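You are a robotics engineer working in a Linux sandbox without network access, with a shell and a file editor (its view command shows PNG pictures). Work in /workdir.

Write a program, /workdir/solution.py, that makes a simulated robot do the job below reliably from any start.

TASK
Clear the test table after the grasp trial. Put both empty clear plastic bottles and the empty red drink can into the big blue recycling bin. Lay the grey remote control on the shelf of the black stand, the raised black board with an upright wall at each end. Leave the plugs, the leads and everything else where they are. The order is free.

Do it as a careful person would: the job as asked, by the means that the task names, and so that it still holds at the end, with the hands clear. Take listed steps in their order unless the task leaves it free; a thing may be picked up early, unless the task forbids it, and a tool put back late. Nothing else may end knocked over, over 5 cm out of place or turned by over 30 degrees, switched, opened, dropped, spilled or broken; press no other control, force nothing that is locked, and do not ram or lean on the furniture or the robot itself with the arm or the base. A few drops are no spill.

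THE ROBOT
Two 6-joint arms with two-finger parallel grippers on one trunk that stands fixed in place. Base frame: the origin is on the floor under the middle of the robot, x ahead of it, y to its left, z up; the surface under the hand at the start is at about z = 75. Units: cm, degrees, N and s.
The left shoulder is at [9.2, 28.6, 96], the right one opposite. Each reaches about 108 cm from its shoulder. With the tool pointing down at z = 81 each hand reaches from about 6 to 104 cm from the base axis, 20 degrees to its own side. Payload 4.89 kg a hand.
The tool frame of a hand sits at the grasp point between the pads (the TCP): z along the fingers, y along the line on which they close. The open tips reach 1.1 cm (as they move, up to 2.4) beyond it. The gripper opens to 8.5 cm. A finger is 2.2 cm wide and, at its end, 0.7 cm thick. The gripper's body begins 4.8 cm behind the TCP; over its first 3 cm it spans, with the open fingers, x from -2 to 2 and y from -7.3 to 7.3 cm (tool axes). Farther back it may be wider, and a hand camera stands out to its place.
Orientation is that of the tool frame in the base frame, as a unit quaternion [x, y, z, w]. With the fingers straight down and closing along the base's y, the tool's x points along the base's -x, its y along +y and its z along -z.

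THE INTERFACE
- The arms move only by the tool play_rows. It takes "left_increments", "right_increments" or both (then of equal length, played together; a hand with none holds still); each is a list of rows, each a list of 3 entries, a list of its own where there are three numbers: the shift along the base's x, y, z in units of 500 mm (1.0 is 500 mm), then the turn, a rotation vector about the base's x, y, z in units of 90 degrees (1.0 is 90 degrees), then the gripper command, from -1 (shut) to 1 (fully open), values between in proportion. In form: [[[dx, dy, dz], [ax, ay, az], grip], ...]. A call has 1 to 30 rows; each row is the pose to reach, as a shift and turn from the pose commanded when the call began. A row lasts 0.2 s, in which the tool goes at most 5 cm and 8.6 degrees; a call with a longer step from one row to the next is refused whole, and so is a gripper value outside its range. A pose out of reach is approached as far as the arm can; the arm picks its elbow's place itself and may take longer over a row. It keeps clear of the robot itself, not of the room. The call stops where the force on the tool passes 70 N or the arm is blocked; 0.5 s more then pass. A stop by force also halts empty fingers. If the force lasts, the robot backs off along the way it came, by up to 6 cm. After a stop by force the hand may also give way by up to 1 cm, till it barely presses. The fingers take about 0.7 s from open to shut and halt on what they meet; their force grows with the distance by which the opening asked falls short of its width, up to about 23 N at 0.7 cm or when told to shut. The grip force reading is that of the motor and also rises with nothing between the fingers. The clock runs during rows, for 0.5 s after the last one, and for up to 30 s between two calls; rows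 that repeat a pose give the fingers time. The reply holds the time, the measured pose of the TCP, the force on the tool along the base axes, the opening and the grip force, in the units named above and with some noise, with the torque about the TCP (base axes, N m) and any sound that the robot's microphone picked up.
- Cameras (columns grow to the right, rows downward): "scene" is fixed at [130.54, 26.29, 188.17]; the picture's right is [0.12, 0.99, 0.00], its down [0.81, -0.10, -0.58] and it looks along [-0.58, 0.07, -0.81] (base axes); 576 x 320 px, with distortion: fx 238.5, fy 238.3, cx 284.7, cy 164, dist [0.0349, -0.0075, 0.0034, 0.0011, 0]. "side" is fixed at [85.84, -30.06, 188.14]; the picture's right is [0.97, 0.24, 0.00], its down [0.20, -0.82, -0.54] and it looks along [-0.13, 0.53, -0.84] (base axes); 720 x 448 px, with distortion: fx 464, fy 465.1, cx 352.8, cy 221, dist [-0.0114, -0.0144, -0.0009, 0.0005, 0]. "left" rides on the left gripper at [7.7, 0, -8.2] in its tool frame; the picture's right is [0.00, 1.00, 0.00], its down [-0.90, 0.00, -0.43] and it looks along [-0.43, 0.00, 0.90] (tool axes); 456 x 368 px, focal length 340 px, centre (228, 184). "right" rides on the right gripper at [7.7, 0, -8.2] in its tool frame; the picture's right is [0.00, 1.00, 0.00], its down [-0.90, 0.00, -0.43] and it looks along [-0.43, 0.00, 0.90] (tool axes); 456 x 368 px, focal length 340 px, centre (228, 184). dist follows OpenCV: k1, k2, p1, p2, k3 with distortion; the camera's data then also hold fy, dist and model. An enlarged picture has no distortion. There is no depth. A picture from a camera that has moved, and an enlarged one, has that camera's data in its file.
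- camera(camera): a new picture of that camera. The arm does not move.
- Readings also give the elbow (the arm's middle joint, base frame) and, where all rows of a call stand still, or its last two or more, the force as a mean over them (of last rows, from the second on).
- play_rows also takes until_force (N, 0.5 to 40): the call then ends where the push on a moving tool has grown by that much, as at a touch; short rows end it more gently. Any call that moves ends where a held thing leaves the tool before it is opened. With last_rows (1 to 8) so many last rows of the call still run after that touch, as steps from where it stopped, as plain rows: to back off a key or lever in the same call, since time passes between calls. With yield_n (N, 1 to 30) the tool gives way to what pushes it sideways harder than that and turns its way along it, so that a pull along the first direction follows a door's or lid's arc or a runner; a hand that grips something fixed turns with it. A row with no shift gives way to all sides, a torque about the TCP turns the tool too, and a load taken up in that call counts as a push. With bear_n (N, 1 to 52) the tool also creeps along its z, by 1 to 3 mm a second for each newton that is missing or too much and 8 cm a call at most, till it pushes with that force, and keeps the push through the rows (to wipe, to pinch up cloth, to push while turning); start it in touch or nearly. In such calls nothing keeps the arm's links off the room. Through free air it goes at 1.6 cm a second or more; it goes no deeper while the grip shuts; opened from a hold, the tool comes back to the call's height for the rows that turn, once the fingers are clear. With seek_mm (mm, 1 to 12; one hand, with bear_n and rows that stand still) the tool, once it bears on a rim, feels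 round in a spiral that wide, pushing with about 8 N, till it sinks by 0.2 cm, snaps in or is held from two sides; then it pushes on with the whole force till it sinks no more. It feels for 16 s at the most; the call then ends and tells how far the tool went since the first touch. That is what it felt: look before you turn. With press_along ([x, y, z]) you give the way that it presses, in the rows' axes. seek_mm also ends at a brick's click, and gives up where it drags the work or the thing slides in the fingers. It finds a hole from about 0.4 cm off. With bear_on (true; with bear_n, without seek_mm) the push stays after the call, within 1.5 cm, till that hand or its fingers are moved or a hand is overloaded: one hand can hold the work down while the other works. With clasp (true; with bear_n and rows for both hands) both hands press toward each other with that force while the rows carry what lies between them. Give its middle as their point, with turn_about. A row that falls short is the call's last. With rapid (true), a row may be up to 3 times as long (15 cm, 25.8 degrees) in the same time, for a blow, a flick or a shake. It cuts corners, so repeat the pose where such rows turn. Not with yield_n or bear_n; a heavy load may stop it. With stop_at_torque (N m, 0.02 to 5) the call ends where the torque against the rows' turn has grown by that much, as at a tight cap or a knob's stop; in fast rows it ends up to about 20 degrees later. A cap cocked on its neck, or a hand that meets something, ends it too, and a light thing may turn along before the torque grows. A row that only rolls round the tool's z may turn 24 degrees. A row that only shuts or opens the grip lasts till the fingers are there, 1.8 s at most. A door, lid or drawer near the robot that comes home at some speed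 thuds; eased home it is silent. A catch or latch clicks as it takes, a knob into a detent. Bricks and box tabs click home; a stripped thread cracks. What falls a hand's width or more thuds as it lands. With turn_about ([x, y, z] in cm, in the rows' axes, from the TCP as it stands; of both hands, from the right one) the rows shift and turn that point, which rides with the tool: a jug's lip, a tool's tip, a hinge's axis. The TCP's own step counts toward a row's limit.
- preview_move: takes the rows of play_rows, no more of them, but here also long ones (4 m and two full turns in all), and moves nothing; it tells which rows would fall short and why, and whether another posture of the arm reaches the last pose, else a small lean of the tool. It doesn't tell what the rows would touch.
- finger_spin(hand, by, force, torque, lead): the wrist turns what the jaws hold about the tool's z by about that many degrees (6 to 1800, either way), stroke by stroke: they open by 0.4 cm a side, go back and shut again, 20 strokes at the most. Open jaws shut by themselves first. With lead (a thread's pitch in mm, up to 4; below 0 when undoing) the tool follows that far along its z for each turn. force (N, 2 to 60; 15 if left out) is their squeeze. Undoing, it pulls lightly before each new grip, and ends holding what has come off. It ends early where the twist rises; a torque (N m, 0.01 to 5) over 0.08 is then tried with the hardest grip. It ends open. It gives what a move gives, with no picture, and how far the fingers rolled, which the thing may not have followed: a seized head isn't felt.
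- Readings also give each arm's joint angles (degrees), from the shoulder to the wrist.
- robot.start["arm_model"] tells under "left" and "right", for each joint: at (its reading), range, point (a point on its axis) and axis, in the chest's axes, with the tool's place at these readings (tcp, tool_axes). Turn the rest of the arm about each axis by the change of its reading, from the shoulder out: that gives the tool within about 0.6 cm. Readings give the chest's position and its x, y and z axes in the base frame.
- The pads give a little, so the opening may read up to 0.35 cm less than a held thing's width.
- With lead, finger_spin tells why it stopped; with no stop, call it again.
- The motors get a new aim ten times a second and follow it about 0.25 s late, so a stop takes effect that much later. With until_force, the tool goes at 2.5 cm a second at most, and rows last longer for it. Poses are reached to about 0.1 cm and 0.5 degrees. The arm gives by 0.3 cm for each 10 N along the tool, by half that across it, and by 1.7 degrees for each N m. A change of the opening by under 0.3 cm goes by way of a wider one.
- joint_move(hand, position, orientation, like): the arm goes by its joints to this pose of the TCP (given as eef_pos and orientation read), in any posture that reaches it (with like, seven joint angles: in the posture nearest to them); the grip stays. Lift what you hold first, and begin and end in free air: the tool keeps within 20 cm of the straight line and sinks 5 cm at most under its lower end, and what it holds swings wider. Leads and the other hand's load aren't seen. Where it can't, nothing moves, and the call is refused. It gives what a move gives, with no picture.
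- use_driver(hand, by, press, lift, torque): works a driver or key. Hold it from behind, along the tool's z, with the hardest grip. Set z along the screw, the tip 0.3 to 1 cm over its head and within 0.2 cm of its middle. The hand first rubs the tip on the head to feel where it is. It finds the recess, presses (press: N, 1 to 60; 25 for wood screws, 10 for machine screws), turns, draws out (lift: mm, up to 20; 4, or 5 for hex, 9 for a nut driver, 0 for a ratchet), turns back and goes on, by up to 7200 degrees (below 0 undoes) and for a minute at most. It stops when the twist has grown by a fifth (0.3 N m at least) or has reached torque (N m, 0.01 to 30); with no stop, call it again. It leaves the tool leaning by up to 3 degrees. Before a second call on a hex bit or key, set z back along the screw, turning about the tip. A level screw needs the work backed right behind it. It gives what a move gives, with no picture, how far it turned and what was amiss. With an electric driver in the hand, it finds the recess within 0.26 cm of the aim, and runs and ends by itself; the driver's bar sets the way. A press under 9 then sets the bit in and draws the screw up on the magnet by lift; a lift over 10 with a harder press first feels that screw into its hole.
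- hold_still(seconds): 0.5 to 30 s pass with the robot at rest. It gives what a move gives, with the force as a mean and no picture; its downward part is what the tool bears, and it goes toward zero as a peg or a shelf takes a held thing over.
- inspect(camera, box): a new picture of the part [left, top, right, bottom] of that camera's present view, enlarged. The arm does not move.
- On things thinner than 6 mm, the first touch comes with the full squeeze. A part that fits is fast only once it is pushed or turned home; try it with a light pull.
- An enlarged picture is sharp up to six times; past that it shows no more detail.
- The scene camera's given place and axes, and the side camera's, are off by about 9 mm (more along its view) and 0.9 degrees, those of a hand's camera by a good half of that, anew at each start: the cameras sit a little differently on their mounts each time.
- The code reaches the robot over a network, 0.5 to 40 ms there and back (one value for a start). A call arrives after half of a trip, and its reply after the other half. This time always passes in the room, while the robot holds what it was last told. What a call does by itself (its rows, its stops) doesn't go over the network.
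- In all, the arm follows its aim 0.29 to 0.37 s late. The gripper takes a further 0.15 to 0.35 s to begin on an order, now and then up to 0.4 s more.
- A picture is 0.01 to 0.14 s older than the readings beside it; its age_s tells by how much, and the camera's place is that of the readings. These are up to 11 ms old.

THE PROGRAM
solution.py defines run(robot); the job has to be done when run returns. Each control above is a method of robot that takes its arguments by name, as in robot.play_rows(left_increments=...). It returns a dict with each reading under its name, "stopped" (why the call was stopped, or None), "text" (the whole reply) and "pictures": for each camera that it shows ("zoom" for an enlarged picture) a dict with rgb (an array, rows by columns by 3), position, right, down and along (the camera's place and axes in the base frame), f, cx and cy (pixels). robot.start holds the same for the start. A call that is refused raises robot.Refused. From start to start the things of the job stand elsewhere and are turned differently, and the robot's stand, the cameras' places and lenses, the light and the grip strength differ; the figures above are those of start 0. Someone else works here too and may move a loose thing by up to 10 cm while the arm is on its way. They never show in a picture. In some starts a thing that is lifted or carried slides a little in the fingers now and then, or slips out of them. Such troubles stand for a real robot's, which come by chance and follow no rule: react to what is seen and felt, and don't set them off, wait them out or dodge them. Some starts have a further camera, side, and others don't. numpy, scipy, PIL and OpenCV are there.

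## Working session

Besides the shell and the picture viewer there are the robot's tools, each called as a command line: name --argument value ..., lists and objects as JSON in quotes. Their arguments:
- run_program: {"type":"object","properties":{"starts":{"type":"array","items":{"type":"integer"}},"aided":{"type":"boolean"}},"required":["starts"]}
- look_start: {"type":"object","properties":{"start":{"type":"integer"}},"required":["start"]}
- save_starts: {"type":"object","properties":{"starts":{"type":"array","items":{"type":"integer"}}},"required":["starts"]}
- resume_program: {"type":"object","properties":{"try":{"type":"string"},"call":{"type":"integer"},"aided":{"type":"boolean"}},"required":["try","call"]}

Start 0 reads:
time_s: 0.0
left_eef_pos: [42.29, 36.79, 129.66]
left_orientation: [0.0, 1.0, 0.0, 0.0]
left_ft_force: [0.5, 0.6, -0.8]
left_ft_torque: [0.03, -0.02, 0.0]
left_opening: 8.52
left_finger_force: 0.0
left_joint angles: [-13.3, -15.4, 0.0, 79.9, 64.5, 90.0, -13.3]
left_elbow: [-4.89, 38.4, 137.2]
right_eef_pos: [38.69, 2.66, 121.09]
right_orientation: [0.0, 1.0, 0.0, 0.0]
right_ft_force: [0.5, -0.3, -0.8]
right_ft_torque: [0.0, -0.03, 0.0]
right_opening: 8.53
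right_finger_force: 0.0
right_joint angles: [39.8, 6.9, 0.0, 72.6, 79.6, 90.0, 39.8]
right_elbow: [9.65, -38.34, 137.97]
chest position: [0.01, 0.01, 95.98]
chest axes: [[1.0, -0.0002, 0.0], [0.0002, 1.0, 0.0], [0.0, 0.0, 1.0]]
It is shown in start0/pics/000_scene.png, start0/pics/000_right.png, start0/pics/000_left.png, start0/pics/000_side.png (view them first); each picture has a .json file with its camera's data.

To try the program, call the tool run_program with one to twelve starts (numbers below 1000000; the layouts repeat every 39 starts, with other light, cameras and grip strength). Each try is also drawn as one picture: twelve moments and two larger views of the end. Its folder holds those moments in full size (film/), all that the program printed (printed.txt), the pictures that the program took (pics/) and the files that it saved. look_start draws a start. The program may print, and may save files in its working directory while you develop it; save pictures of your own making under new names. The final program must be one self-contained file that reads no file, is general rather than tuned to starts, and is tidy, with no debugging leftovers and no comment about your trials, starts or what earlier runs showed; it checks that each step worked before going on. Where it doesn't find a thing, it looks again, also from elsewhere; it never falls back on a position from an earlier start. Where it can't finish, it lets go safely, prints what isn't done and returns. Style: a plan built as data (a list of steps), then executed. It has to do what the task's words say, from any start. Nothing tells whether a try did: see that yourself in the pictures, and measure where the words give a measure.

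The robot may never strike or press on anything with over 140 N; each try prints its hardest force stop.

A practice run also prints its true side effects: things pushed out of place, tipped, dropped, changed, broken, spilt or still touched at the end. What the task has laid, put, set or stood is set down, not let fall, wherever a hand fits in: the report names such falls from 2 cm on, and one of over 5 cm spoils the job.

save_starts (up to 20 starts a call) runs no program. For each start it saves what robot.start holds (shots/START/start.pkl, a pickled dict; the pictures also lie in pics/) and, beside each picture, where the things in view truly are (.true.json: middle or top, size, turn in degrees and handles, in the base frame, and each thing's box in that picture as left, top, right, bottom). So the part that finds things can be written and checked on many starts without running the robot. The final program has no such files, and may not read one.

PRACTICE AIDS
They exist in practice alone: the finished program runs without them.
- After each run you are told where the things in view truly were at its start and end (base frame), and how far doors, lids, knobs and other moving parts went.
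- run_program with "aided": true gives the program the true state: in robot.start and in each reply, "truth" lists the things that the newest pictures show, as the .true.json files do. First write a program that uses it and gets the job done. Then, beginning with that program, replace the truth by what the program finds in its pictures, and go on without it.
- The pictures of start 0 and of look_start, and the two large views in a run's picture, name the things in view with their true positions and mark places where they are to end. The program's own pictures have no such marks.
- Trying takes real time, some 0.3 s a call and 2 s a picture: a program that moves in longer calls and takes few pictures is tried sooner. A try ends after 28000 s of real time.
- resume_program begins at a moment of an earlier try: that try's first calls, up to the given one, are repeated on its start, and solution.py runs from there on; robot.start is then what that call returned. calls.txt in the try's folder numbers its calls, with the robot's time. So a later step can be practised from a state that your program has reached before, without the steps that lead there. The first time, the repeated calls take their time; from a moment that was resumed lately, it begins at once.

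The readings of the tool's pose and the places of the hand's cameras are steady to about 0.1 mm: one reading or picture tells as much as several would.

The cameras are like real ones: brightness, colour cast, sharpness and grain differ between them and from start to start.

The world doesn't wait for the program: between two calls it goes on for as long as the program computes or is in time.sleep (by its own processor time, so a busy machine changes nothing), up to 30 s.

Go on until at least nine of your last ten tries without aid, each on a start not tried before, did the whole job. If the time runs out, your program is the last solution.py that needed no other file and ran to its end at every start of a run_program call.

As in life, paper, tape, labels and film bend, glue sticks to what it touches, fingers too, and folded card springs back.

```bash
cd /workdir; ls -la . start0 start0/pics; cat start0/pics/*.json; python3 -c "import sys,numpy,scipy,cv2,PIL;print(sys.version,numpy.__version__,scipy.__version__,cv2.__version__,PIL.__version__)"; nproc; free -g; pip list 2>/dev/null
```

```text
.:
total 16
drwxr-xr-x  4 agent agent 4096 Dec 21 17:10 .
drwxr-xr-x 22 root  root  4096 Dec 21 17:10 ..
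drwxr-xr-x  2 agent agent 4096 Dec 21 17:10 pics
drwxr-xr-x  3 agent agent 4096 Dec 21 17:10 start0

start0:
total 12
drwxr-xr-x 3 agent agent 4096 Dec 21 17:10 .
drwxr-xr-x 4 agent agent 4096 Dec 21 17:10 ..
drwxr-xr-x 2 agent agent 4096 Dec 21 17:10 pics

start0/pics:
total 1172
drwxr-xr-x 2 agent agent   4096 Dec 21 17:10 .
drwxr-xr-x 3 agent agent   4096 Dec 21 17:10 ..
-rw-r--r-- 1 agent agent    195 Jan  1  1970 000_left.json
-rw-r--r-- 1 agent agent 210208 Jan  1  1970 000_left.png
-rw-r--r-- 1 agent agent    193 Jan  1  1970 000_right.json
-rw-r--r-- 1 agent agent 219505 Jan  1  1970 000_right.png
-rw-r--r-- 1 agent agent    274 Jan  1  1970 000_scene.json
-rw-r--r-- 1 agent agent 268865 Jan  1  1970 000_scene.png
-rw-r--r-- 1 agent agent    275 Jan  1  1970 000_side.json
-rw-r--r-- 1 agent agent 467050 Jan  1  1970 000_side.png
{"position": [34.56, 36.81, 137.81], "right": [0.0033, 1.0, -0.0011], "down": [0.9027, -0.0026, 0.4304], "along": [0.4304, -0.0024, -0.9027], "f": 340.4, "cx": 228.0, "cy": 184.0, "age_s": 0.019}{"position": [31.02, 2.58, 129.25], "right": [0.0036, 1.0, -0.0004], "down": [0.9027, -0.003, 0.4303], "along": [0.4303, -0.0019, -0.9027], "f": 340.4, "cx": 228.0, "cy": 184.0, "age_s": 0.021}{"position": [130.54, 26.29, 188.17], "right": [0.1223, 0.9925, 0.0], "down": [0.8076, -0.0995, -0.5813], "along": [-0.5769, 0.0711, -0.8137], "f": 238.5, "cx": 284.7, "cy": 164.0, "fy": 238.3, "dist": [0.0349, -0.0075, 0.0034, 0.0011, 0], "model": "radial", "age_s": 0.019}{"position": [85.84, -30.06, 188.14], "right": [0.9718, 0.2358, 0.0], "down": [0.1979, -0.8158, -0.5433], "along": [-0.1281, 0.528, -0.8395], "f": 464.0, "cx": 352.8, "cy": 221.0, "fy": 465.1, "dist": [-0.0114, -0.0144, -0.0009, 0.0005, 0], "model": "radial", "age_s": 0.031}3.13.15 (main,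 Aug  5 2026, 12:25:43) [GCC 15.3.0] 2.3.5 1.16.1 4.12.0 12.3.0
2
               total        used        free      shared  buff/cache   available
Mem:               3           0           3           0           0           3
Swap:              0           0           0
```

View /workdir/start0/pics/000_scene.png

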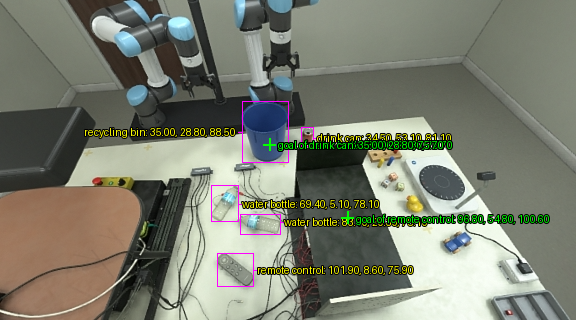

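View /workdir/start0/pics/000_side.png

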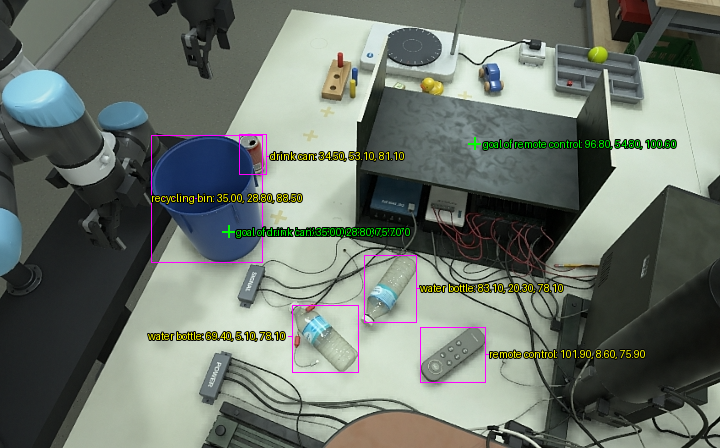

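View /workdir/start0/pics/000_left.png

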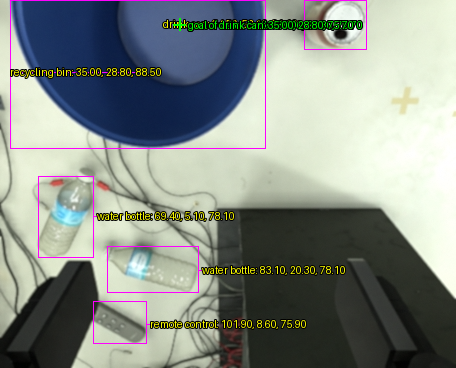

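View /workdir/start0/pics/000_right.png

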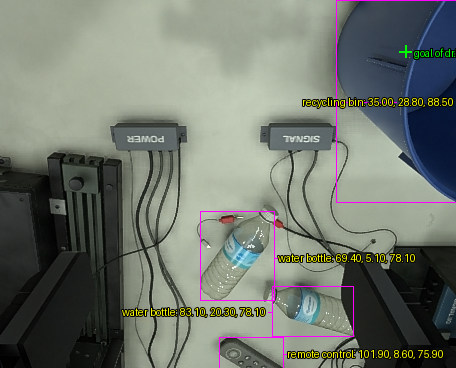

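save_starts --starts '[0,1,2,3,4,5,6,7,8,9,10,11,12,13,14,15,16,17,18,19]'

```text
shots/0: start.pkl, pics/000_scene.true.json, pics/000_right.true.json, pics/000_left.true.json, pics/000_side.true.json
shots/1: start.pkl, pics/000_scene.true.json, pics/000_right.true.json, pics/000_left.true.json, pics/000_side.true.json
start 2: the simulator could not run this start; take another
shots/3: start.pkl, pics/000_scene.true.json, pics/000_right.true.json, pics/000_left.true.json, pics/000_side.true.json
shots/4: start.pkl, pics/000_scene.true.json, pics/000_right.true.json, pics/000_left.true.json, pics/000_side.true.json
shots/5: start.pkl, pics/000_scene.true.json, pics/000_right.true.json, pics/000_left.true.json, pics/000_side.true.json
shots/6: start.pkl, pics/000_scene.true.json, pics/000_right.true.json, pics/000_left.true.json, pics/000_side.true.json
shots/7: start.pkl, pics/000_scene.true.json, pics/000_right.true.json, pics/000_left.true.json, pics/000_side.true.json
shots/8: start.pkl, pics/000_scene.true.json, pics/000_right.true.json, pics/000_left.true.json, pics/000_side.true.json
shots/9: start.pkl, pics/000_scene.true.json, pics/000_right.true.json, pics/000_left.true.json, pics/000_side.true.json
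shots/10: start.pkl, pics/000_scene.true.json, pics/000_right.true.json, pics/000_left.true.json, pics/000_side.true.json
shots/11: start.pkl, pics/000_scene.true.json, pics/000_right.true.json, pics/000_left.true.json, pics/000_side.true.json
shots/12: start.pkl, pics/000_scene.true.json, pics/000_right.true.json, pics/000_left.true.json, pics/000_side.true.json
shots/13: start.pkl, pics/000_scene.true.json, pics/000_right.true.json, pics/000_left.true.json, pics/000_side.true.json
shots/14: start.pkl, pics/000_scene.true.json, pics/000_right.true.json, pics/000_left.true.json, pics/000_side.true.json
shots/15: start.pkl, pics/000_scene.true.json, pics/000_right.true.json, pics/000_left.true.json, pics/000_side.true.json
shots/16: start.pkl, pics/000_scene.true.json, pics/000_right.true.json, pics/000_left.true.json, pics/000_side.true.json
shots/17: start.pkl, pics/000_scene.true.json, pics/000_right.true.json, pics/000_left.true.json, pics/000_side.true.json
shots/18: start.pkl, pics/000_scene.true.json, pics/000_right.true.json, pics/000_left.true.json, pics/000_side.true.json
shots/19: start.pkl, pics/000_scene.true.json, pics/000_right.true.json, pics/000_left.true.json, pics/000_side.true.json
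```

```bash
cd /workdir; ls shots shots/0 shots/0/pics; cat shots/0/pics/*true.json
```

```text
shots:
0
1
10
11
12
13
14
15
16
17
18
19
3
4
5
6
7
8
9

shots/0:
pics
start.pkl

shots/0/pics:
000_left.json
000_left.png
000_left.true.json
000_right.json
000_right.png
000_right.true.json
000_scene.json
000_scene.png
000_scene.true.json
000_side.json
000_side.png
000_side.true.json
{"time_s": 0.0, "things": [{"name": "water bottle", "centre": [69.4, 5.1, 78.1], "size": [6.4, 6.4, 20.3], "yaw": -121.0, "tilt": 90, "foot_top_z": [74.2, 82.0], "box": [38, 176, 93, 257]}, {"name": "recycling bin", "centre": [35.0, 28.8, 88.5], "size": [24.0, 24.0, 27.0], "yaw": -3.0, "tilt": 0, "foot_top_z": [75.0, 102.0], "box": [10, 0, 265, 148]}, {"name": "water bottle", "centre": [83.1, 20.3, 78.1], "size": [6.4, 6.4, 20.3], "yaw": -21.0, "tilt": 90, "foot_top_z": [73.6, 82.6], "box": [107, 246, 198, 292]}, {"name": "drink can", "centre": [34.5, 53.1, 81.1], "size": [6.6, 6.6, 12.2], "yaw": 78.0, "tilt": 0, "foot_top_z": [75.0, 87.2], "box": [304, 0, 366, 49]}, {"name": "remote control", "centre": [101.9, 8.6, 75.9], "size": [18.4, 5.3, 1.9], "yaw": -132.0, "tilt": 0, "foot_top_z": [75.0, 76.9], "box": [93, 301, 146, 343]}, {"name": "black stand shelf", "top": [96.8, 54.8, 100.6], "size": [27.0, 48.0], "yaw": -90.0}]}{"time_s": 0.0, "things": [{"name": "water bottle", "centre": [69.4, 5.1, 78.1], "size": [6.4, 6.4, 20.3], "yaw": -121.0, "tilt": 90, "foot_top_z": [74.2, 82.0], "box": [200, 211, 274, 300]}, {"name": "recycling bin", "centre": [35.0, 28.8, 88.5], "size": [24.0, 24.0, 27.0], "yaw": -3.0, "tilt": 0, "foot_top_z": [75.0, 102.0], "box": [336, 0, 456, 202]}, {"name": "water bottle", "centre": [83.1, 20.3, 78.1], "size": [6.4, 6.4, 20.3], "yaw": -21.0, "tilt": 90, "foot_top_z": [73.6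, 82.6], "box": [272, 286, 353, 336]}, {"name": "drink can", "centre": [34.5, 53.1, 81.1], "size": [6.6, 6.6, 12.2], "yaw": 78.0, "tilt": 0, "foot_top_z": [75.0, 87.2]}, {"name": "remote control", "centre": [101.9, 8.6, 75.9], "size": [18.4, 5.3, 1.9], "yaw": -132.0, "tilt": 0, "foot_top_z": [75.0, 76.9], "box": [219, 337, 283, 368]}, {"name": "black stand shelf", "top": [96.8, 54.8, 100.6], "size": [27.0, 48.0], "yaw": -90.0}]}{"time_s": 0.0, "things": [{"name": "water bottle", "centre": [69.4, 5.1, 78.1], "size": [6.4, 6.4, 20.3], "yaw": -121.0, "tilt": 90, "foot_top_z": [74.2, 82.0], "box": [211, 185, 238, 221]}, {"name": "recycling bin", "centre": [35.0, 28.8, 88.5], "size": [24.0, 24.0, 27.0], "yaw": -3.0, "tilt": 0, "foot_top_z": [75.0, 102.0], "box": [242, 101, 288, 162]}, {"name": "water bottle", "centre": [83.1, 20.3, 78.1], "size": [6.4, 6.4, 20.3], "yaw": -21.0, "tilt": 90, "foot_top_z": [73.6, 82.6], "box": [240, 214, 280, 234]}, {"name": "drink can", "centre": [34.5, 53.1, 81.1], "size": [6.6, 6.6, 12.2], "yaw": 78.0, "tilt": 0, "foot_top_z": [75.0, 87.2], "box": [301, 127, 313, 146]}, {"name": "remote control", "centre": [101.9, 8.6, 75.9], "size": [18.4, 5.3, 1.9], "yaw": -132.0, "tilt": 0, "foot_top_z": [75.0, 76.9], "box": [217, 253, 253, 286]}, {"name": "black stand shelf", "top": [96.8, 54.8, 100.6], "size": [27.0, 48.0], "yaw": -90.0}]}{"time_s": 0.0, "things": [{"name": "water bottle", "centre": [69.4, 5.1, 78.1], "size": [6.4, 6.4, 20.3], "yaw": -121.0, "tilt": 90, "foot_top_z": [74.2, 82.0], "box": [292, 305, 358, 372]}, {"name": "recycling bin", "centre": [35.0, 28.8, 88.5], "size": [24.0, 24.0, 27.0], "yaw": -3.0, "tilt": 0, "foot_top_z": [75.0, 102.0], "box": [151, 135, 262, 262]}, {"name": "water bottle", "centre": [83.1, 20.3, 78.1], "size": [6.4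, 6.4, 20.3], "yaw": -21.0, "tilt": 90, "foot_top_z": [73.6, 82.6], "box": [364, 255, 416, 322]}, {"name": "drink can", "centre": [34.5, 53.1, 81.1], "size": [6.6, 6.6, 12.2], "yaw": 78.0, "tilt": 0, "foot_top_z": [75.0, 87.2], "box": [239, 134, 266, 174]}, {"name": "remote control", "centre": [101.9, 8.6, 75.9], "size": [18.4, 5.3, 1.9], "yaw": -132.0, "tilt": 0, "foot_top_z": [75.0, 76.9], "box": [420, 327, 485, 382]}, {"name": "black stand shelf", "top": [96.8, 54.8, 100.6], "size": [27.0, 48.0], "yaw": -90.0}]}
```

save_starts --starts '[20,21,22,23,24,25,26,27,28,29,30,31,32,33,34,35,36,37,38,41]'

```text
shots/20: start.pkl, pics/000_scene.true.json, pics/000_right.true.json, pics/000_left.true.json, pics/000_side.true.json
shots/21: start.pkl, pics/000_scene.true.json, pics/000_right.true.json, pics/000_left.true.json, pics/000_side.true.json
shots/22: start.pkl, pics/000_scene.true.json, pics/000_right.true.json, pics/000_left.true.json, pics/000_side.true.json
shots/23: start.pkl, pics/000_scene.true.json, pics/000_right.true.json, pics/000_left.true.json, pics/000_side.true.json
shots/24: start.pkl, pics/000_scene.true.json, pics/000_right.true.json, pics/000_left.true.json, pics/000_side.true.json
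shots/25: start.pkl, pics/000_scene.true.json, pics/000_right.true.json, pics/000_left.true.json, pics/000_side.true.json
shots/26: start.pkl, pics/000_scene.true.json, pics/000_right.true.json, pics/000_left.true.json, pics/000_side.true.json
shots/27: start.pkl, pics/000_scene.true.json, pics/000_right.true.json, pics/000_left.true.json, pics/000_side.true.json
shots/28: start.pkl, pics/000_scene.true.json, pics/000_right.true.json, pics/000_left.true.json, pics/000_side.true.json
shots/29: start.pkl, pics/000_scene.true.json, pics/000_right.true.json, pics/000_left.true.json, pics/000_side.true.json
shots/30: start.pkl, pics/000_scene.true.json, pics/000_right.true.json, pics/000_left.true.json, pics/000_side.true.json
shots/31: start.pkl, pics/000_scene.true.json, pics/000_right.true.json, pics/000_left.true.json, pics/000_side.true.json
shots/32: start.pkl, pics/000_scene.true.json, pics/000_right.true.json, pics/000_left.true.json, pics/000_side.true.json
shots/33: start.pkl, pics/000_scene.true.json, pics/000_right.true.json, pics/000_left.true.json, pics/000_side.true.json
shots/34: start.pkl, pics/000_scene.true.json, pics/000_right.true.json, pics/000_left.true.json, pics/000_side.true.json
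start 35: the simulator could not run this start; take another
shots/36: start.pkl, pics/000_scene.true.json, pics/000_right.true.json, pics/000_left.true.json, pics/000_side.true.json
shots/37: start.pkl, pics/000_scene.true.json, pics/000_right.true.json, pics/000_left.true.json, pics/000_side.true.json
shots/38: start.pkl, pics/000_scene.true.json, pics/000_right.true.json, pics/000_left.true.json, pics/000_side.true.json
start 41: the simulator could not run this start; take another
```

```bash
cd /workdir; cat > /tmp/summ.py <<'E'
import pickle,json,glob,os
import numpy as np
for s in sorted(int(x) for x in os.listdir('shots')):
    st=pickle.load(open(f'shots/{s}/start.pkl','rb'))
    th={}
    for f in glob.glob(f'shots/{s}/pics/*true.json'):
        for t in json.load(open(f))['things']:
            th[(t['name'],tuple(t.get('centre',t.get('top'))))]=t
    print('start',s,list(st['pictures']),st['left_eef_pos'],st['right_eef_pos'],st['left_orientation'],st['right_orientation'])
    for k in sorted(th):
        t=th[k]; print('    ',k,t['size'],t['yaw'],t.get('tilt'),t.get('foot_top_z'))
E
python3 /tmp/summ.py > /tmp/summ.txt; head -150 /tmp/summ.txt; python3 -c "
import pickle
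st=pickle.load(open('shots/0/start.pkl','rb'))
for k,v in st.items():
    if k!='pictures': print(k,':',v)
print({k:{a:(b if a!='rgb' else b.shape) for a,b in v.items()} for k,v in st['pictures'].items()})
"
```

```text
start 0 ['scene', 'right', 'left', 'side'] [42.29, 36.79, 129.66] [38.69, 2.66, 121.09] [0.0, 1.0, 0.0, 0.0] [0.0, 1.0, 0.0, 0.0]
     ('black stand shelf', (96.8, 54.8, 100.6)) [27.0, 48.0] -90.0 None None
     ('drink can', (34.5, 53.1, 81.1)) [6.6, 6.6, 12.2] 78.0 0 [75.0, 87.2]
     ('recycling bin', (35.0, 28.8, 88.5)) [24.0, 24.0, 27.0] -3.0 0 [75.0, 102.0]
     ('remote control', (101.9, 8.6, 75.9)) [18.4, 5.3, 1.9] -132.0 0 [75.0, 76.9]
     ('water bottle', (69.4, 5.1, 78.1)) [6.4, 6.4, 20.3] -121.0 90 [74.2, 82.0]
     ('water bottle', (83.1, 20.3, 78.1)) [6.4, 6.4, 20.3] -21.0 90 [73.6, 82.6]
start 1 ['scene', 'right', 'left', 'side'] [46.23, 10.63, 121.11] [48.02, -28.92, 125.35] [0.0, 1.0, 0.0, 0.0] [0.0, 1.0, 0.0, 0.0]
     ('black stand shelf', (96.8, 14.8, 100.6)) [27.0, 48.0] -90.0 None None
     ('drink can', (61.3, 21.8, 81.1)) [6.6, 6.6, 12.2] 5.0 0 [75.0, 87.2]
     ('recycling bin', (31.2, 0.8, 88.5)) [24.0, 24.0, 27.0] 160.0 0 [75.0, 102.0]
     ('remote control', (106.9, -31.2, 75.9)) [18.4, 5.3, 1.9] -103.0 0 [75.0, 76.9]
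     ('water bottle', (69.4, -34.9, 78.1)) [6.4, 6.4, 20.3] -121.0 90 [74.2, 82.0]
     ('water bottle', (83.1, -19.7, 78.1)) [6.4, 6.4, 20.3] -21.0 90 [73.6, 82.6]
start 3 ['scene', 'right', 'left', 'side'] [36.47, 13.29, 126.39] [35.61, -15.38, 130.96] [0.0, 1.0, 0.0, 0.0] [0.0, 1.0, 0.002, 0.0]
     ('black stand shelf', (96.8, 14.8, 100.6)) [27.0, 48.0] -90.0 None None
     ('drink can', (65.4, 24.2, 81.1)) [6.6, 6.6, 12.2] 121.0 0 [75.0, 87.2]
     ('recycling bin', (31.9, 3.8, 88.5)) [24.0, 24.0, 27.0] 87.0 0 [75.0, 102.0]
     ('remote control', (101.8, -27.5, 75.9)) [18.4, 5.3, 1.9] 84.0 0 [75.0, 76.9]
     ('water bottle', (69.4, -34.9, 78.1)) [6.4, 6.4, 20.3] -121.0 90 [74.2, 82.0]
     ('water bottle', (83.1, -19.7, 78.1)) [6.4, 6.4, 20.3] -21.0 90 [73.6, 82.6]
start 4 ['scene', 'right', 'left', 'side'] [36.35, 13.59, 126.2] [39.89, -25.63, 129.93] [0.0, 1.0, 0.0, 0.0] [0.0, 1.0, 0.0, 0.0]
     ('black stand shelf', (96.8, 14.8, 100.6)) [27.0, 48.0] -90.0 None None
     ('drink can', (29.0, 35.4, 81.1)) [6.6, 6.6, 12.2] -177.0 0 [75.0, 87.2]
     ('recycling bin', (33.3, -5.3, 88.5)) [24.0, 24.0, 27.0] -83.0 0 [75.0, 102.0]
     ('remote control', (98.9, -30.6, 75.9)) [18.4, 5.3, 1.9] 88.0 0 [75.0, 76.9]
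     ('water bottle', (69.4, -34.9, 78.1)) [6.4, 6.4, 20.3] -121.0 90 [74.2, 82.0]
     ('water bottle', (83.1, -19.7, 78.1)) [6.4, 6.4, 20.3] -21.0 90 [73.6, 82.6]
start 5 ['scene', 'right', 'left', 'side'] [36.99, 11.72, 131.23] [38.92, -27.07, 127.84] [0.0, 1.0, 0.0, 0.0] [0.0, 1.0, 0.0, 0.001]
     ('black stand shelf', (96.8, 14.8, 100.6)) [27.0, 48.0] -90.0 None None
     ('drink can', (56.1, 21.3, 81.1)) [6.6, 6.6, 12.2] -26.0 0 [75.0, 87.2]
     ('recycling bin', (32.1, -0.9, 88.5)) [24.0, 24.0, 27.0] 83.0 0 [75.0, 102.0]
     ('remote control', (105.4, -31.1, 75.9)) [18.4, 5.3, 1.9] 73.0 0 [75.0, 76.9]
     ('water bottle', (69.4, -34.9, 78.1)) [6.4, 6.4, 20.3] -121.0 90 [74.2, 82.0]
     ('water bottle', (83.1, -19.7, 78.1)) [6.4, 6.4, 20.3] -21.0 90 [73.6, 82.6]
start 6 ['scene', 'right', 'left', 'side'] [39.8, 39.47, 129.45] [38.61, 3.65, 126.33] [0.0, 1.0, 0.0, 0.0] [0.0, 1.0, 0.0, 0.0]
     ('black stand shelf', (96.8, 54.8, 100.6)) [27.0, 48.0] -90.0 None None
     ('drink can', (24.4, 56.7, 81.1)) [6.6, 6.6, 12.2] 138.0 0 [75.0, 87.2]
     ('recycling bin', (33.1, 28.5, 88.5)) [24.0, 24.0, 27.0] -16.0 0 [75.0, 102.0]
     ('remote control', (101.2, 11.7, 75.9)) [18.4, 5.3, 1.9] 38.0 0 [75.0, 76.9]
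     ('water bottle', (69.4, 5.1, 78.1)) [6.4, 6.4, 20.3] -121.0 90 [74.2, 82.0]
     ('water bottle', (83.1, 20.3, 78.1)) [6.4, 6.4, 20.3] -21.0 90 [73.6, 82.6]
start 7 ['scene', 'right', 'left', 'side'] [28.4, 37.98, 129.11] [38.62, 3.4, 123.86] [0.0, 1.0, 0.0, 0.0] [0.0, 1.0, 0.0, 0.0]
     ('black stand shelf', (96.8, 54.8, 100.6)) [27.0, 48.0] -90.0 None None
     ('drink can', (29.5, 72.1, 81.1)) [6.6, 6.6, 12.2] 59.0 0 [75.0, 87.2]
     ('recycling bin', (35.1, 28.5, 88.5)) [24.0, 24.0, 27.0] -85.0 0 [75.0, 102.0]
     ('remote control', (105.7, 12.3, 75.9)) [18.4, 5.3, 1.9] -78.0 0 [75.0, 76.9]
     ('water bottle', (69.4, 5.1, 78.1)) [6.4, 6.4, 20.3] -121.0 90 [74.2, 82.0]
     ('water bottle', (83.1, 20.3, 78.1)) [6.4, 6.4, 20.3] -21.0 90 [73.6, 82.6]
start 8 ['scene', 'right', 'left', 'side'] [37.81, 8.79, 123.69] [34.25, -18.26, 130.3] [0.0, 1.0, 0.0, 0.0] [0.0, 1.0, 0.001, 0.0]
     ('black stand shelf', (96.8, 14.8, 100.6)) [27.0, 48.0] -90.0 None None
     ('drink can', (34.7, 35.2, 81.1)) [6.6, 6.6, 12.2] -35.0 0 [75.0, 87.2]
     ('recycling bin', (30.5, -4.0, 88.5)) [24.0, 24.0, 27.0] -170.0 0 [75.0, 102.0]
     ('remote control', (103.2, -26.7, 75.9)) [18.4, 5.3, 1.9] -117.0 0 [75.0, 76.9]
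     ('water bottle', (69.4, -34.9, 78.1)) [6.4, 6.4, 20.3] -121.0 90 [74.2, 82.0]
     ('water bottle', (83.1, -19.7, 78.1)) [6.4, 6.4, 20.3] -21.0 90 [73.6, 82.6]
start 9 ['scene', 'right', 'left', 'side'] [38.7, 40.56, 131.59] [38.55, -4.49, 121.09] [0.0, 1.0, 0.0, 0.0] [0.0, 1.0, 0.0, 0.0]
     ('black stand shelf', (96.8, 44.8, 100.6)) [27.0, 48.0] -90.0 None None
     ('drink can', (25.4, 60.0, 81.1)) [6.6, 6.6, 12.2] -109.0 0 [75.0, 87.2]
     ('recycling bin', (32.4, 28.3, 88.5)) [24.0, 24.0, 27.0] 164.0 0 [75.0, 102.0]
     ('remote control', (95.4, -8.0, 75.9)) [18.4, 5.3, 1.9] 5.0 0 [75.0, 76.9]
     ('water bottle', (69.4, -4.9, 78.1)) [6.4, 6.4, 20.3] -121.0 90 [74.2, 82.0]
     ('water bottle', (83.1, 10.3, 78.1)) [6.4, 6.4, 20.3] -21.0 90 [73.6, 82.6]
start 10 ['scene', 'right', 'left', 'side'] [38.09, 7.28, 121.11] [50.03, -25.29, 123.73] [0.0, 1.0, 0.0, 0.0] [0.0, 1.0, 0.0, 0.0]
     ('black stand shelf', (96.8, 9.8, 100.6)) [27.0, 48.0] -90.0 None None
     ('drink can', (61.6, 32.3, 81.1)) [6.6, 6.6, 12.2] -125.0 0 [75.0, 87.2]
     ('recycling bin', (33.9, -8.5, 88.5)) [24.0, 24.0, 27.0] -1.0 0 [75.0, 102.0]
     ('remote control', (102.2, -37.8, 75.9)) [18.4, 5.3, 1.9] 127.0 0 [75.0, 76.9]
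     ('water bottle', (69.4, -39.9, 78.1)) [6.4, 6.4, 20.3] -121.0 90 [74.2, 82.0]
     ('water bottle', (83.1, -24.7, 78.1)) [6.4, 6.4, 20.3] -21.0 90 [73.6, 82.6]
start 11 ['scene', 'right', 'left', 'side'] [37.71, 9.1, 126.74] [33.73, -19.18, 131.33] [0.0, 1.0, 0.0, 0.0] [0.0, 1.0, 0.0, 0.0]
     ('black stand shelf', (96.8, 9.8, 100.6)) [27.0, 48.0] -90.0 None None
     ('drink can', (34.5, 19.7, 81.1)) [6.6, 6.6, 12.2] 99.0 0 [75.0, 87.2]
     ('recycling bin', (31.1, -15.5, 88.5)) [24.0, 24.0, 27.0] -85.0 0 [75.0, 102.0]
     ('remote control', (98.0, -34.8, 75.9)) [18.4, 5.3, 1.9] -111.0 0 [75.0, 76.9]
     ('water bottle', (69.4, -39.9, 78.1)) [6.4, 6.4, 20.3] -121.0 90 [74.2, 82.0]
     ('water bottle', (83.1, -24.7, 78.1)) [6.4, 6.4, 20.3] -21.0 90 [73.6, 82.6]
start 12 ['scene', 'right', 'left', 'side'] [36.84, 12.18, 129.0] [34.05, -18.57, 132.72] [0.0, 1.0, 0.0, 0.0] [0.0, 1.0, 0.0, 0.0]
     ('black stand shelf', (96.8, 9.8, 100.6)) [27.0, 48.0] -90.0 None None
     ('drink can', (54.8, 34.7, 81.1)) [6.6, 6.6, 12.2] -65.0 0 [75.0, 87.2]
     ('recycling bin', (36.0, -4.7, 88.5)) [24.0, 24.0, 27.0] -88.0 0 [75.0, 102.0]
     ('remote control', (107.0, -31.8, 75.9)) [18.4, 5.3, 1.9] -99.0 0 [75.0, 76.9]
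     ('water bottle', (69.4, -39.9, 78.1)) [6.4, 6.4, 20.3] -121.0 90 [74.2, 82.0]
     ('water bottle', (83.1, -24.7, 78.1)) [6.4, 6.4, 20.3] -21.0 90 [73.6, 82.6]
start 13 ['scene', 'right', 'left', 'side'] [37.27, 10.83, 125.79] [39.94, -25.54, 127.88] [0.0, 1.0, 0.0, 0.0] [0.0, 1.0, 0.0, 0.001]
     ('black stand shelf', (96.8, 14.8, 100.6)) [27.0, 48.0] -90.0 None None
     ('drink can', (65.4, 12.1, 81.1)) [6.6, 6.6, 12.2] -7.0 0 [75.0, 87.2]
     ('recycling bin', (31.7, -1.4, 88.5)) [24.0, 24.0, 27.0] 25.0 0 [75.0, 102.0]
     ('remote control', (98.3, -29.9, 75.9)) [18.4, 5.3, 1.9] -93.0 0 [75.0, 76.9]
     ('water bottle', (69.4, -34.9, 78.1)) [6.4, 6.4, 20.3] -121.0 90 [74.2, 82.0]
     ('water bottle', (83.1, -19.7, 78.1)) [6.4, 6.4, 20.3] -21.0 90 [73.6, 82.6]
start 14 ['scene', 'right', 'left', 'side'] [36.85, 12.15, 131.51] [32.17, -21.65, 133.09] [0.0, 1.0, 0.0, 0.0] [0.0, 1.0, 0.0, 0.0]
     ('black stand shelf', (96.8, 14.8, 100.6)) [27.0, 48.0] -90.0 None None
     ('drink can', (28.4, 25.6, 81.1)) [6.6, 6.6, 12.2] -6.0 0 [75.0, 87.2]
     ('recycling bin', (31.1, -4.3, 88.5)) [24.0, 24.0, 27.0] 88.0 0 [75.0, 102.0]
     ('remote control', (100.7, -28.5, 75.9)) [18.4, 5.3, 1.9] -66.0 0 [75.0, 76.9]
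     ('water bottle', (69.4, -34.9, 78.1)) [6.4, 6.4, 20.3] -121.0 90 [74.2, 82.0]
     ('water bottle', (83.1, -19.7, 78.1)) [6.4, 6.4, 20.3] -21.0 90 [73.6, 82.6]
start 15 ['scene', 'right', 'left', 'side'] [37.47, 10.09, 127.63] [37.91, -28.51, 127.71] [0.0, 1.0, 0.0, 0.0] [0.0, 1.0, 0.0, 0.0]
     ('black stand shelf', (96.8, 14.8, 100.6)) [27.0, 48.0] -90.0 None None
     ('drink can', (51.5, 22.0, 81.1)) [6.6, 6.6, 12.2] -102.0 0 [75.0, 87.2]
     ('recycling bin', (35.2, -25.0, 88.5)) [24.0, 24.0, 27.0] 166.0 0 [75.0, 102.0]
     ('remote control', (103.8, -31.5, 75.9)) [18.4, 5.3, 1.9] -68.0 0 [75.0, 76.9]
     ('water bottle', (69.4, -34.9, 78.1)) [6.4, 6.4, 20.3] -121.0 90 [74.2, 82.0]
     ('water bottle', (83.1, -19.7, 78.1)) [6.4, 6.4, 20.3] -21.0 90 [73.6, 82.6]
start 16 ['scene', 'right', 'left', 'side'] [32.95, 34.09, 133.87] [38.79, -1.08, 121.1] [0.0, 1.0, 0.0, 0.0] [0.0, 1.0, 0.0, 0.0]
     ('black stand shelf', (96.8, 54.8, 100.6)) [27.0, 48.0] -90.0 None None
     ('drink can', (34.8, 59.5, 81.1)) [6.6, 6.6, 12.2] -146.0 0 [75.0, 87.2]
     ('recycling bin', (31.4, 30.3, 88.5)) [24.0, 24.0, 27.0] 86.0 0 [75.0, 102.0]
     ('remote control', (104.8, 12.4, 75.9)) [18.4, 5.3, 1.9] 107.0 0 [75.0, 76.9]
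     ('water bottle', (69.4, 5.1, 78.1)) [6.4, 6.4, 20.3] -121.0 90 [74.2, 82.0]
     ('water bottle', (83.1, 20.3, 78.1)) [6.4, 6.4, 20.3] -21.0 90 [73.6, 82.6]
start 17 ['scene', 'right', 'left', 'side'] [42.96, 47.9, 124.2] [38.43, 5.06, 121.09] [0.0, 1.0, 0.0, 0.0] [0.0, 1.0, 0.0, 0.0]
     ('black stand shelf', (96.8, 54.8, 100.6)) [27.0, 48.0] -90.0 None None
     ('drink can', (40.9, 80.6, 81.1)) [6.6, 6.6, 12.2] 176.0 0 [75.0, 87.2]
     ('recycling bin', (36.1, 59.1, 88.5)) [24.0, 24.0, 27.0] 66.0 0 [75.0, 102.0]
     ('remote control', (104.7, 9.1, 75.9)) [18.4, 5.3, 1.9] -122.0 0 [75.0, 76.9]
     ('water bottle', (69.4, 5.1, 78.1)) [6.4, 6.4, 20.3] -121.0 90 [74.2, 82.0]
     ('water bottle', (83.1, 20.3, 78.1)) [6.4, 6.4, 20.3] -21.0 90 [73.6, 82.6]
start 18 ['scene', 'right', 'left', 'side'] [36.84, 12.24, 124.75] [47.33, -30.06, 125.06] [0.0, 1.0, 0.0, 0.0] [0.0, 1.0, 0.0, 0.0]
     ('black stand shelf', (96.8, 14.8, 100.6)) [27.0, 48.0] -90.0 None None
     ('drink can', (35.1, 14.8, 81.1)) [6.6, 6.6, 12.2] -116.0 0 [75.0, 87.2]
     ('recycling bin', (34.8, -3.2, 88.5)) [24.0, 24.0, 27.0] 1.0 0 [75.0, 102.0]
     ('remote control', (92.4, -36.6, 75.9)) [18.4, 5.3, 1.9] -8.0 0 [75.0, 76.9]
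     ('water bottle', (69.4, -34.9, 78.1)) [6.4, 6.4, 20.3] -121.0 90 [74.2, 82.0]
     ('water bottle', (83.1, -19.7, 78.1)) [6.4, 6.4, 20.3] -21.0 90 [73.6, 82.6]
start 19 ['scene', 'right', 'left', 'side'] [37.55, 9.78, 123.86] [32.66, -20.93, 131.64] [0.0, 1.0, 0.0, 0.0] [0.0, 1.0, 0.0, 0.0]
     ('black stand shelf', (96.8, 14.8, 100.6)) [27.0, 48.0] -90.0 None None
     ('drink can', (26.9, 28.1, 81.1)) [6.6, 6.6, 12.2] 2.0 0 [75.0, 87.2]
     ('recycling bin', (31.0, 0.6, 88.5)) [24.0, 24.0, 27.0] 84.0 0 [75.0, 102.0]
     ('remote control', (99.6, -28.8, 75.9)) [18.4, 5.3, 1.9] -82.0 0 [75.0, 76.9]
     ('water bottle', (69.4, -34.9, 78.1)) [6.4, 6.4, 20.3] -121.0 90 [74.2, 82.0]
     ('water bottle', (83.1, -19.7, 78.1)) [6.4, 6.4, 20.3] -21.0 90 [73.6, 82.6]
start 20 ['scene', 'right', 'left', 'side'] [37.28, 10.8, 123.78] [46.11, -31.82, 124.52] [0.0, 1.0, 0.0, 0.0] [0.0, 1.0, 0.0, 0.0]
     ('black stand shelf', (96.8, 14.8, 100.6)) [27.0, 48.0] -90.0 None None
     ('drink can', (26.2, 19.7, 81.1)) [6.6, 6.6, 12.2] -37.0 0 [75.0, 87.2]
     ('recycling bin', (32.7, -3.5, 88.5)) [24.0, 24.0, 27.0] -100.0 0 [75.0, 102.0]
     ('remote control', (102.2, -28.6, 75.9)) [18.4, 5.3, 1.9] 7.0 0 [75.0, 76.9]
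     ('water bottle', (69.4, -34.9, 78.1)) [6.4, 6.4, 20.3] -121.0 90 [74.2, 82.0]
     ('water bottle', (83.1, -19.7, 78.1)) [6.4, 6.4, 20.3] -21.0 90 [73.6, 82.6]
start 21 ['scene', 'right', 'left', 'side'] [38.58, -4.17, 127.84] [27.46, -38.69, 125.18] [0.0, 1.0, 0.0, 0.0] [0.0, 1.0, -0.001, 0.001]
     ('black stand shelf', (96.7, -15.2, 100.6)) [27.0, 48.0] -90.0 None None
     ('drink can', (47.8, 6.0, 81.1)) [6.6, 6.6, 12.2] -39.0 0 [75.0, 87.2]
     ('recycling bin', (32.0, -48.9, 88.5)) [24.0, 24.0, 27.0] -92.0 0 [75.0, 102.0]
     ('remote control', (98.3, -60.9, 75.9)) [18.4, 5.3, 1.9] 81.0 0 [75.0, 76.9]
     ('water bottle', (69.4, -64.9, 78.1)) [6.4, 6.4, 20.3] -121.0 90 [74.2, 82.0]
     ('water bottle', (83.1, -49.7, 78.1)) [6.4, 6.4, 20.3] -21.0 90 [73.6, 82.6]
start 22 ['scene', 'right', 'left', 'side'] [37.41, 10.32, 130.49] [34.64, -17.47, 129.69] [0.0, 1.0, 0.0, 0.0] [0.0, 1.0, 0.001, 0.0]
     ('black stand shelf', (96.8, 9.8, 100.6)) [27.0, 48.0] -90.0 None None
     ('drink can', (35.6, 25.4, 81.1)) [6.6, 6.6, 12.2] 34.0 0 [75.0, 87.2]
stopped : None
text : time_s: 0.0
left_eef_pos: [42.29, 36.79, 129.66]
left_orientation: [0.0, 1.0, 0.0, 0.0]
left_ft_force: [0.5, 0.6, -0.8]
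left_ft_torque: [0.03, -0.02, 0.0]
left_opening: 8.52
left_finger_force: 0.0
left_joint angles: [-13.3, -15.4, 0.0, 79.9, 64.5, 90.0, -13.3]
left_elbow: [-4.89, 38.4, 137.2]
right_eef_pos: [38.69, 2.66, 121.09]
right_orientation: [0.0, 1.0, 0.0, 0.0]
right_ft_force: [0.5, -0.3, -0.8]
right_ft_torque: [0.0, -0.03, 0.0]
right_opening: 8.53
right_finger_force: 0.0
right_joint angles: [39.8, 6.9, 0.0, 72.6, 79.6, 90.0, 39.8]
right_elbow: [9.65, -38.34, 137.97]
chest position: [0.01, 0.01, 95.98]
chest axes: [[1.0, -0.0002, 0.0], [0.0002, 1.0, 0.0], [0.0, 0.0, 1.0]]
time_s : 0.0
left_eef_pos : [42.29, 36.79, 129.66]
left_orientation : [0.0, 1.0, 0.0, 0.0]
left_ft_force : [0.5, 0.6, -0.8]
left_ft_torque : [0.03, -0.02, 0.0]
left_opening : 8.52
left_finger_force : 0.0
left_joint angles : [-13.3, -15.4, 0.0, 79.9, 64.5, 90.0, -13.3]
left_elbow : [-4.89, 38.4, 137.2]
right_eef_pos : [38.69, 2.66, 121.09]
right_orientation : [0.0, 1.0, 0.0, 0.0]
right_ft_force : [0.5, -0.3, -0.8]
right_ft_torque : [0.0, -0.03, 0.0]
right_opening : 8.53
right_finger_force : 0.0
right_joint angles : [39.8, 6.9, 0.0, 72.6, 79.6, 90.0, 39.8]
right_elbow : [9.65, -38.34, 137.97]
chest position : [0.01, 0.01, 95.98]
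chest axes : [[1.0, -0.0002, 0.0], [0.0002, 1.0, 0.0], [0.0, 0.0, 1.0]]
arm_model : {'left': {'at': [-13.31, -15.38, 0.0, 79.87, 64.49, 90.0, -13.32], 'range': [[-170.0, 170.0], [-95.0, 112.0], [0.0, 0.0], [2.0, 164.0], [-66.0, 273.0], [-170.0, 170.0], [-175.0, 175.0]], 'point': [[6.0, 42.0, 0.0], [9.18, 28.57, 0.0], [9.18, 28.57, 0.0], [-4.81, 38.72, 40.98], [29.62, 46.87, 57.86], [32.54, 34.51, 57.86], [42.27, 36.81, 47.86]], 'axis': [[0.0, 0.0, -1.0], [-0.2302, 0.9731, 0.0], [0.0, 0.0, 0.0], [-0.2302, 0.9731, 0.0], [0.2302, -0.9731, 0.0], [0.9731, 0.2302, 0.0001], [-0.0001, 0.0, 1.0]], 'slides': [False, False, False, False, False, False, False], 'tcp': [42.28, 36.81, 33.66], 'tool_axes': [[-1.0, 0.0002, -0.0001], [0.0002, 1.0, 0.0], [0.0001, 0.0, -1.0]]}, 'right': {'at': [39.77, 6.93, 0.0, 72.63, 79.58, 89.98, 39.79], 'range': [[-170.0, 170.0], [-95.0, 112.0], [0.0, 0.0], [2.0, 164.0], [-66.0, 273.0], [-170.0, 170.0], [-175.0, 175.0]], 'point': [[6.0, -42.0, 0.0], [-2.83, -31.39, 0.0], [-2.83, -31.39, 0.0], [9.49, -38.18, 42.19], [39.12, -13.52, 49.29], [31.0, -3.76, 49.29], [38.68, 2.65, 39.3]], 'axis': [[0.0, 0.0, 1.0], [-0.6398, 0.7686, 0.0], [0.0, 0.0, 0.0], [-0.6398, 0.7686, 0.0], [0.6398, -0.7686, 0.0], [-0.7686, -0.6398, -0.0004], [0.0, 0.0006, -1.0]], 'slides': [False, False, False, False, False, False, False], 'tcp': [38.68, 2.66, 25.09], 'tool_axes': [[-1.0, 0.0003, 0.0], [0.0003, 1.0, 0.0006], [0.0, 0.0006, -1.0]]}}
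{'scene': {'position': array([130.54,  26.29, 188.17]), 'right': array([0.1223, 0.9925, 0.    ]), 'down': array([ 0.8076, -0.0995, -0.5813]), 'along': array([-0.5769,  0.0711, -0.8137]), 'f': 238.5, 'cx': 284.7, 'cy': 164.0, 'fy': 238.3, 'dist': array([ 0.0349, -0.0075,  0.0034,  0.0011,  0.    ]), 'model': 'radial', 'age_s': 0.019, 'rgb': (320, 576, 3)}, 'right': {'position': array([ 31.02,   2.58, 129.25]), 'right': array([ 3.6e-03,  1.0e+00, -4.0e-04]), 'down': array([ 0.9027, -0.003 ,  0.4303]), 'along': array([ 0.4303, -0.0019, -0.9027]), 'f': 340.4, 'cx': 228.0, 'cy': 184.0, 'age_s': 0.021, 'rgb': (368, 456, 3)}, 'left': {'position': array([ 34.56,  36.81, 137.81]), 'right': array([ 0.0033,  1.    , -0.0011]), 'down': array([ 0.9027, -0.0026,  0.4304]), 'along': array([ 0.4304, -0.0024, -0.9027]), 'f': 340.4, 'cx': 228.0, 'cy': 184.0, 'age_s': 0.019, 'rgb': (368, 456, 3)}, 'side': {'position': array([ 85.84, -30.06, 188.14]), 'right': array([0.9718, 0.2358, 0.    ]), 'down': array([ 0.1979, -0.8158, -0.5433]), 'along': array([-0.1281,  0.528 , -0.8395]), 'f': 464.0, 'cx': 352.8, 'cy': 221.0, 'fy': 465.1, 'dist': array([-0.0114, -0.0144, -0.0009,  0.0005,  0.    ]), 'model': 'radial', 'age_s': 0.031, 'rgb': (448, 720, 3)}}
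```

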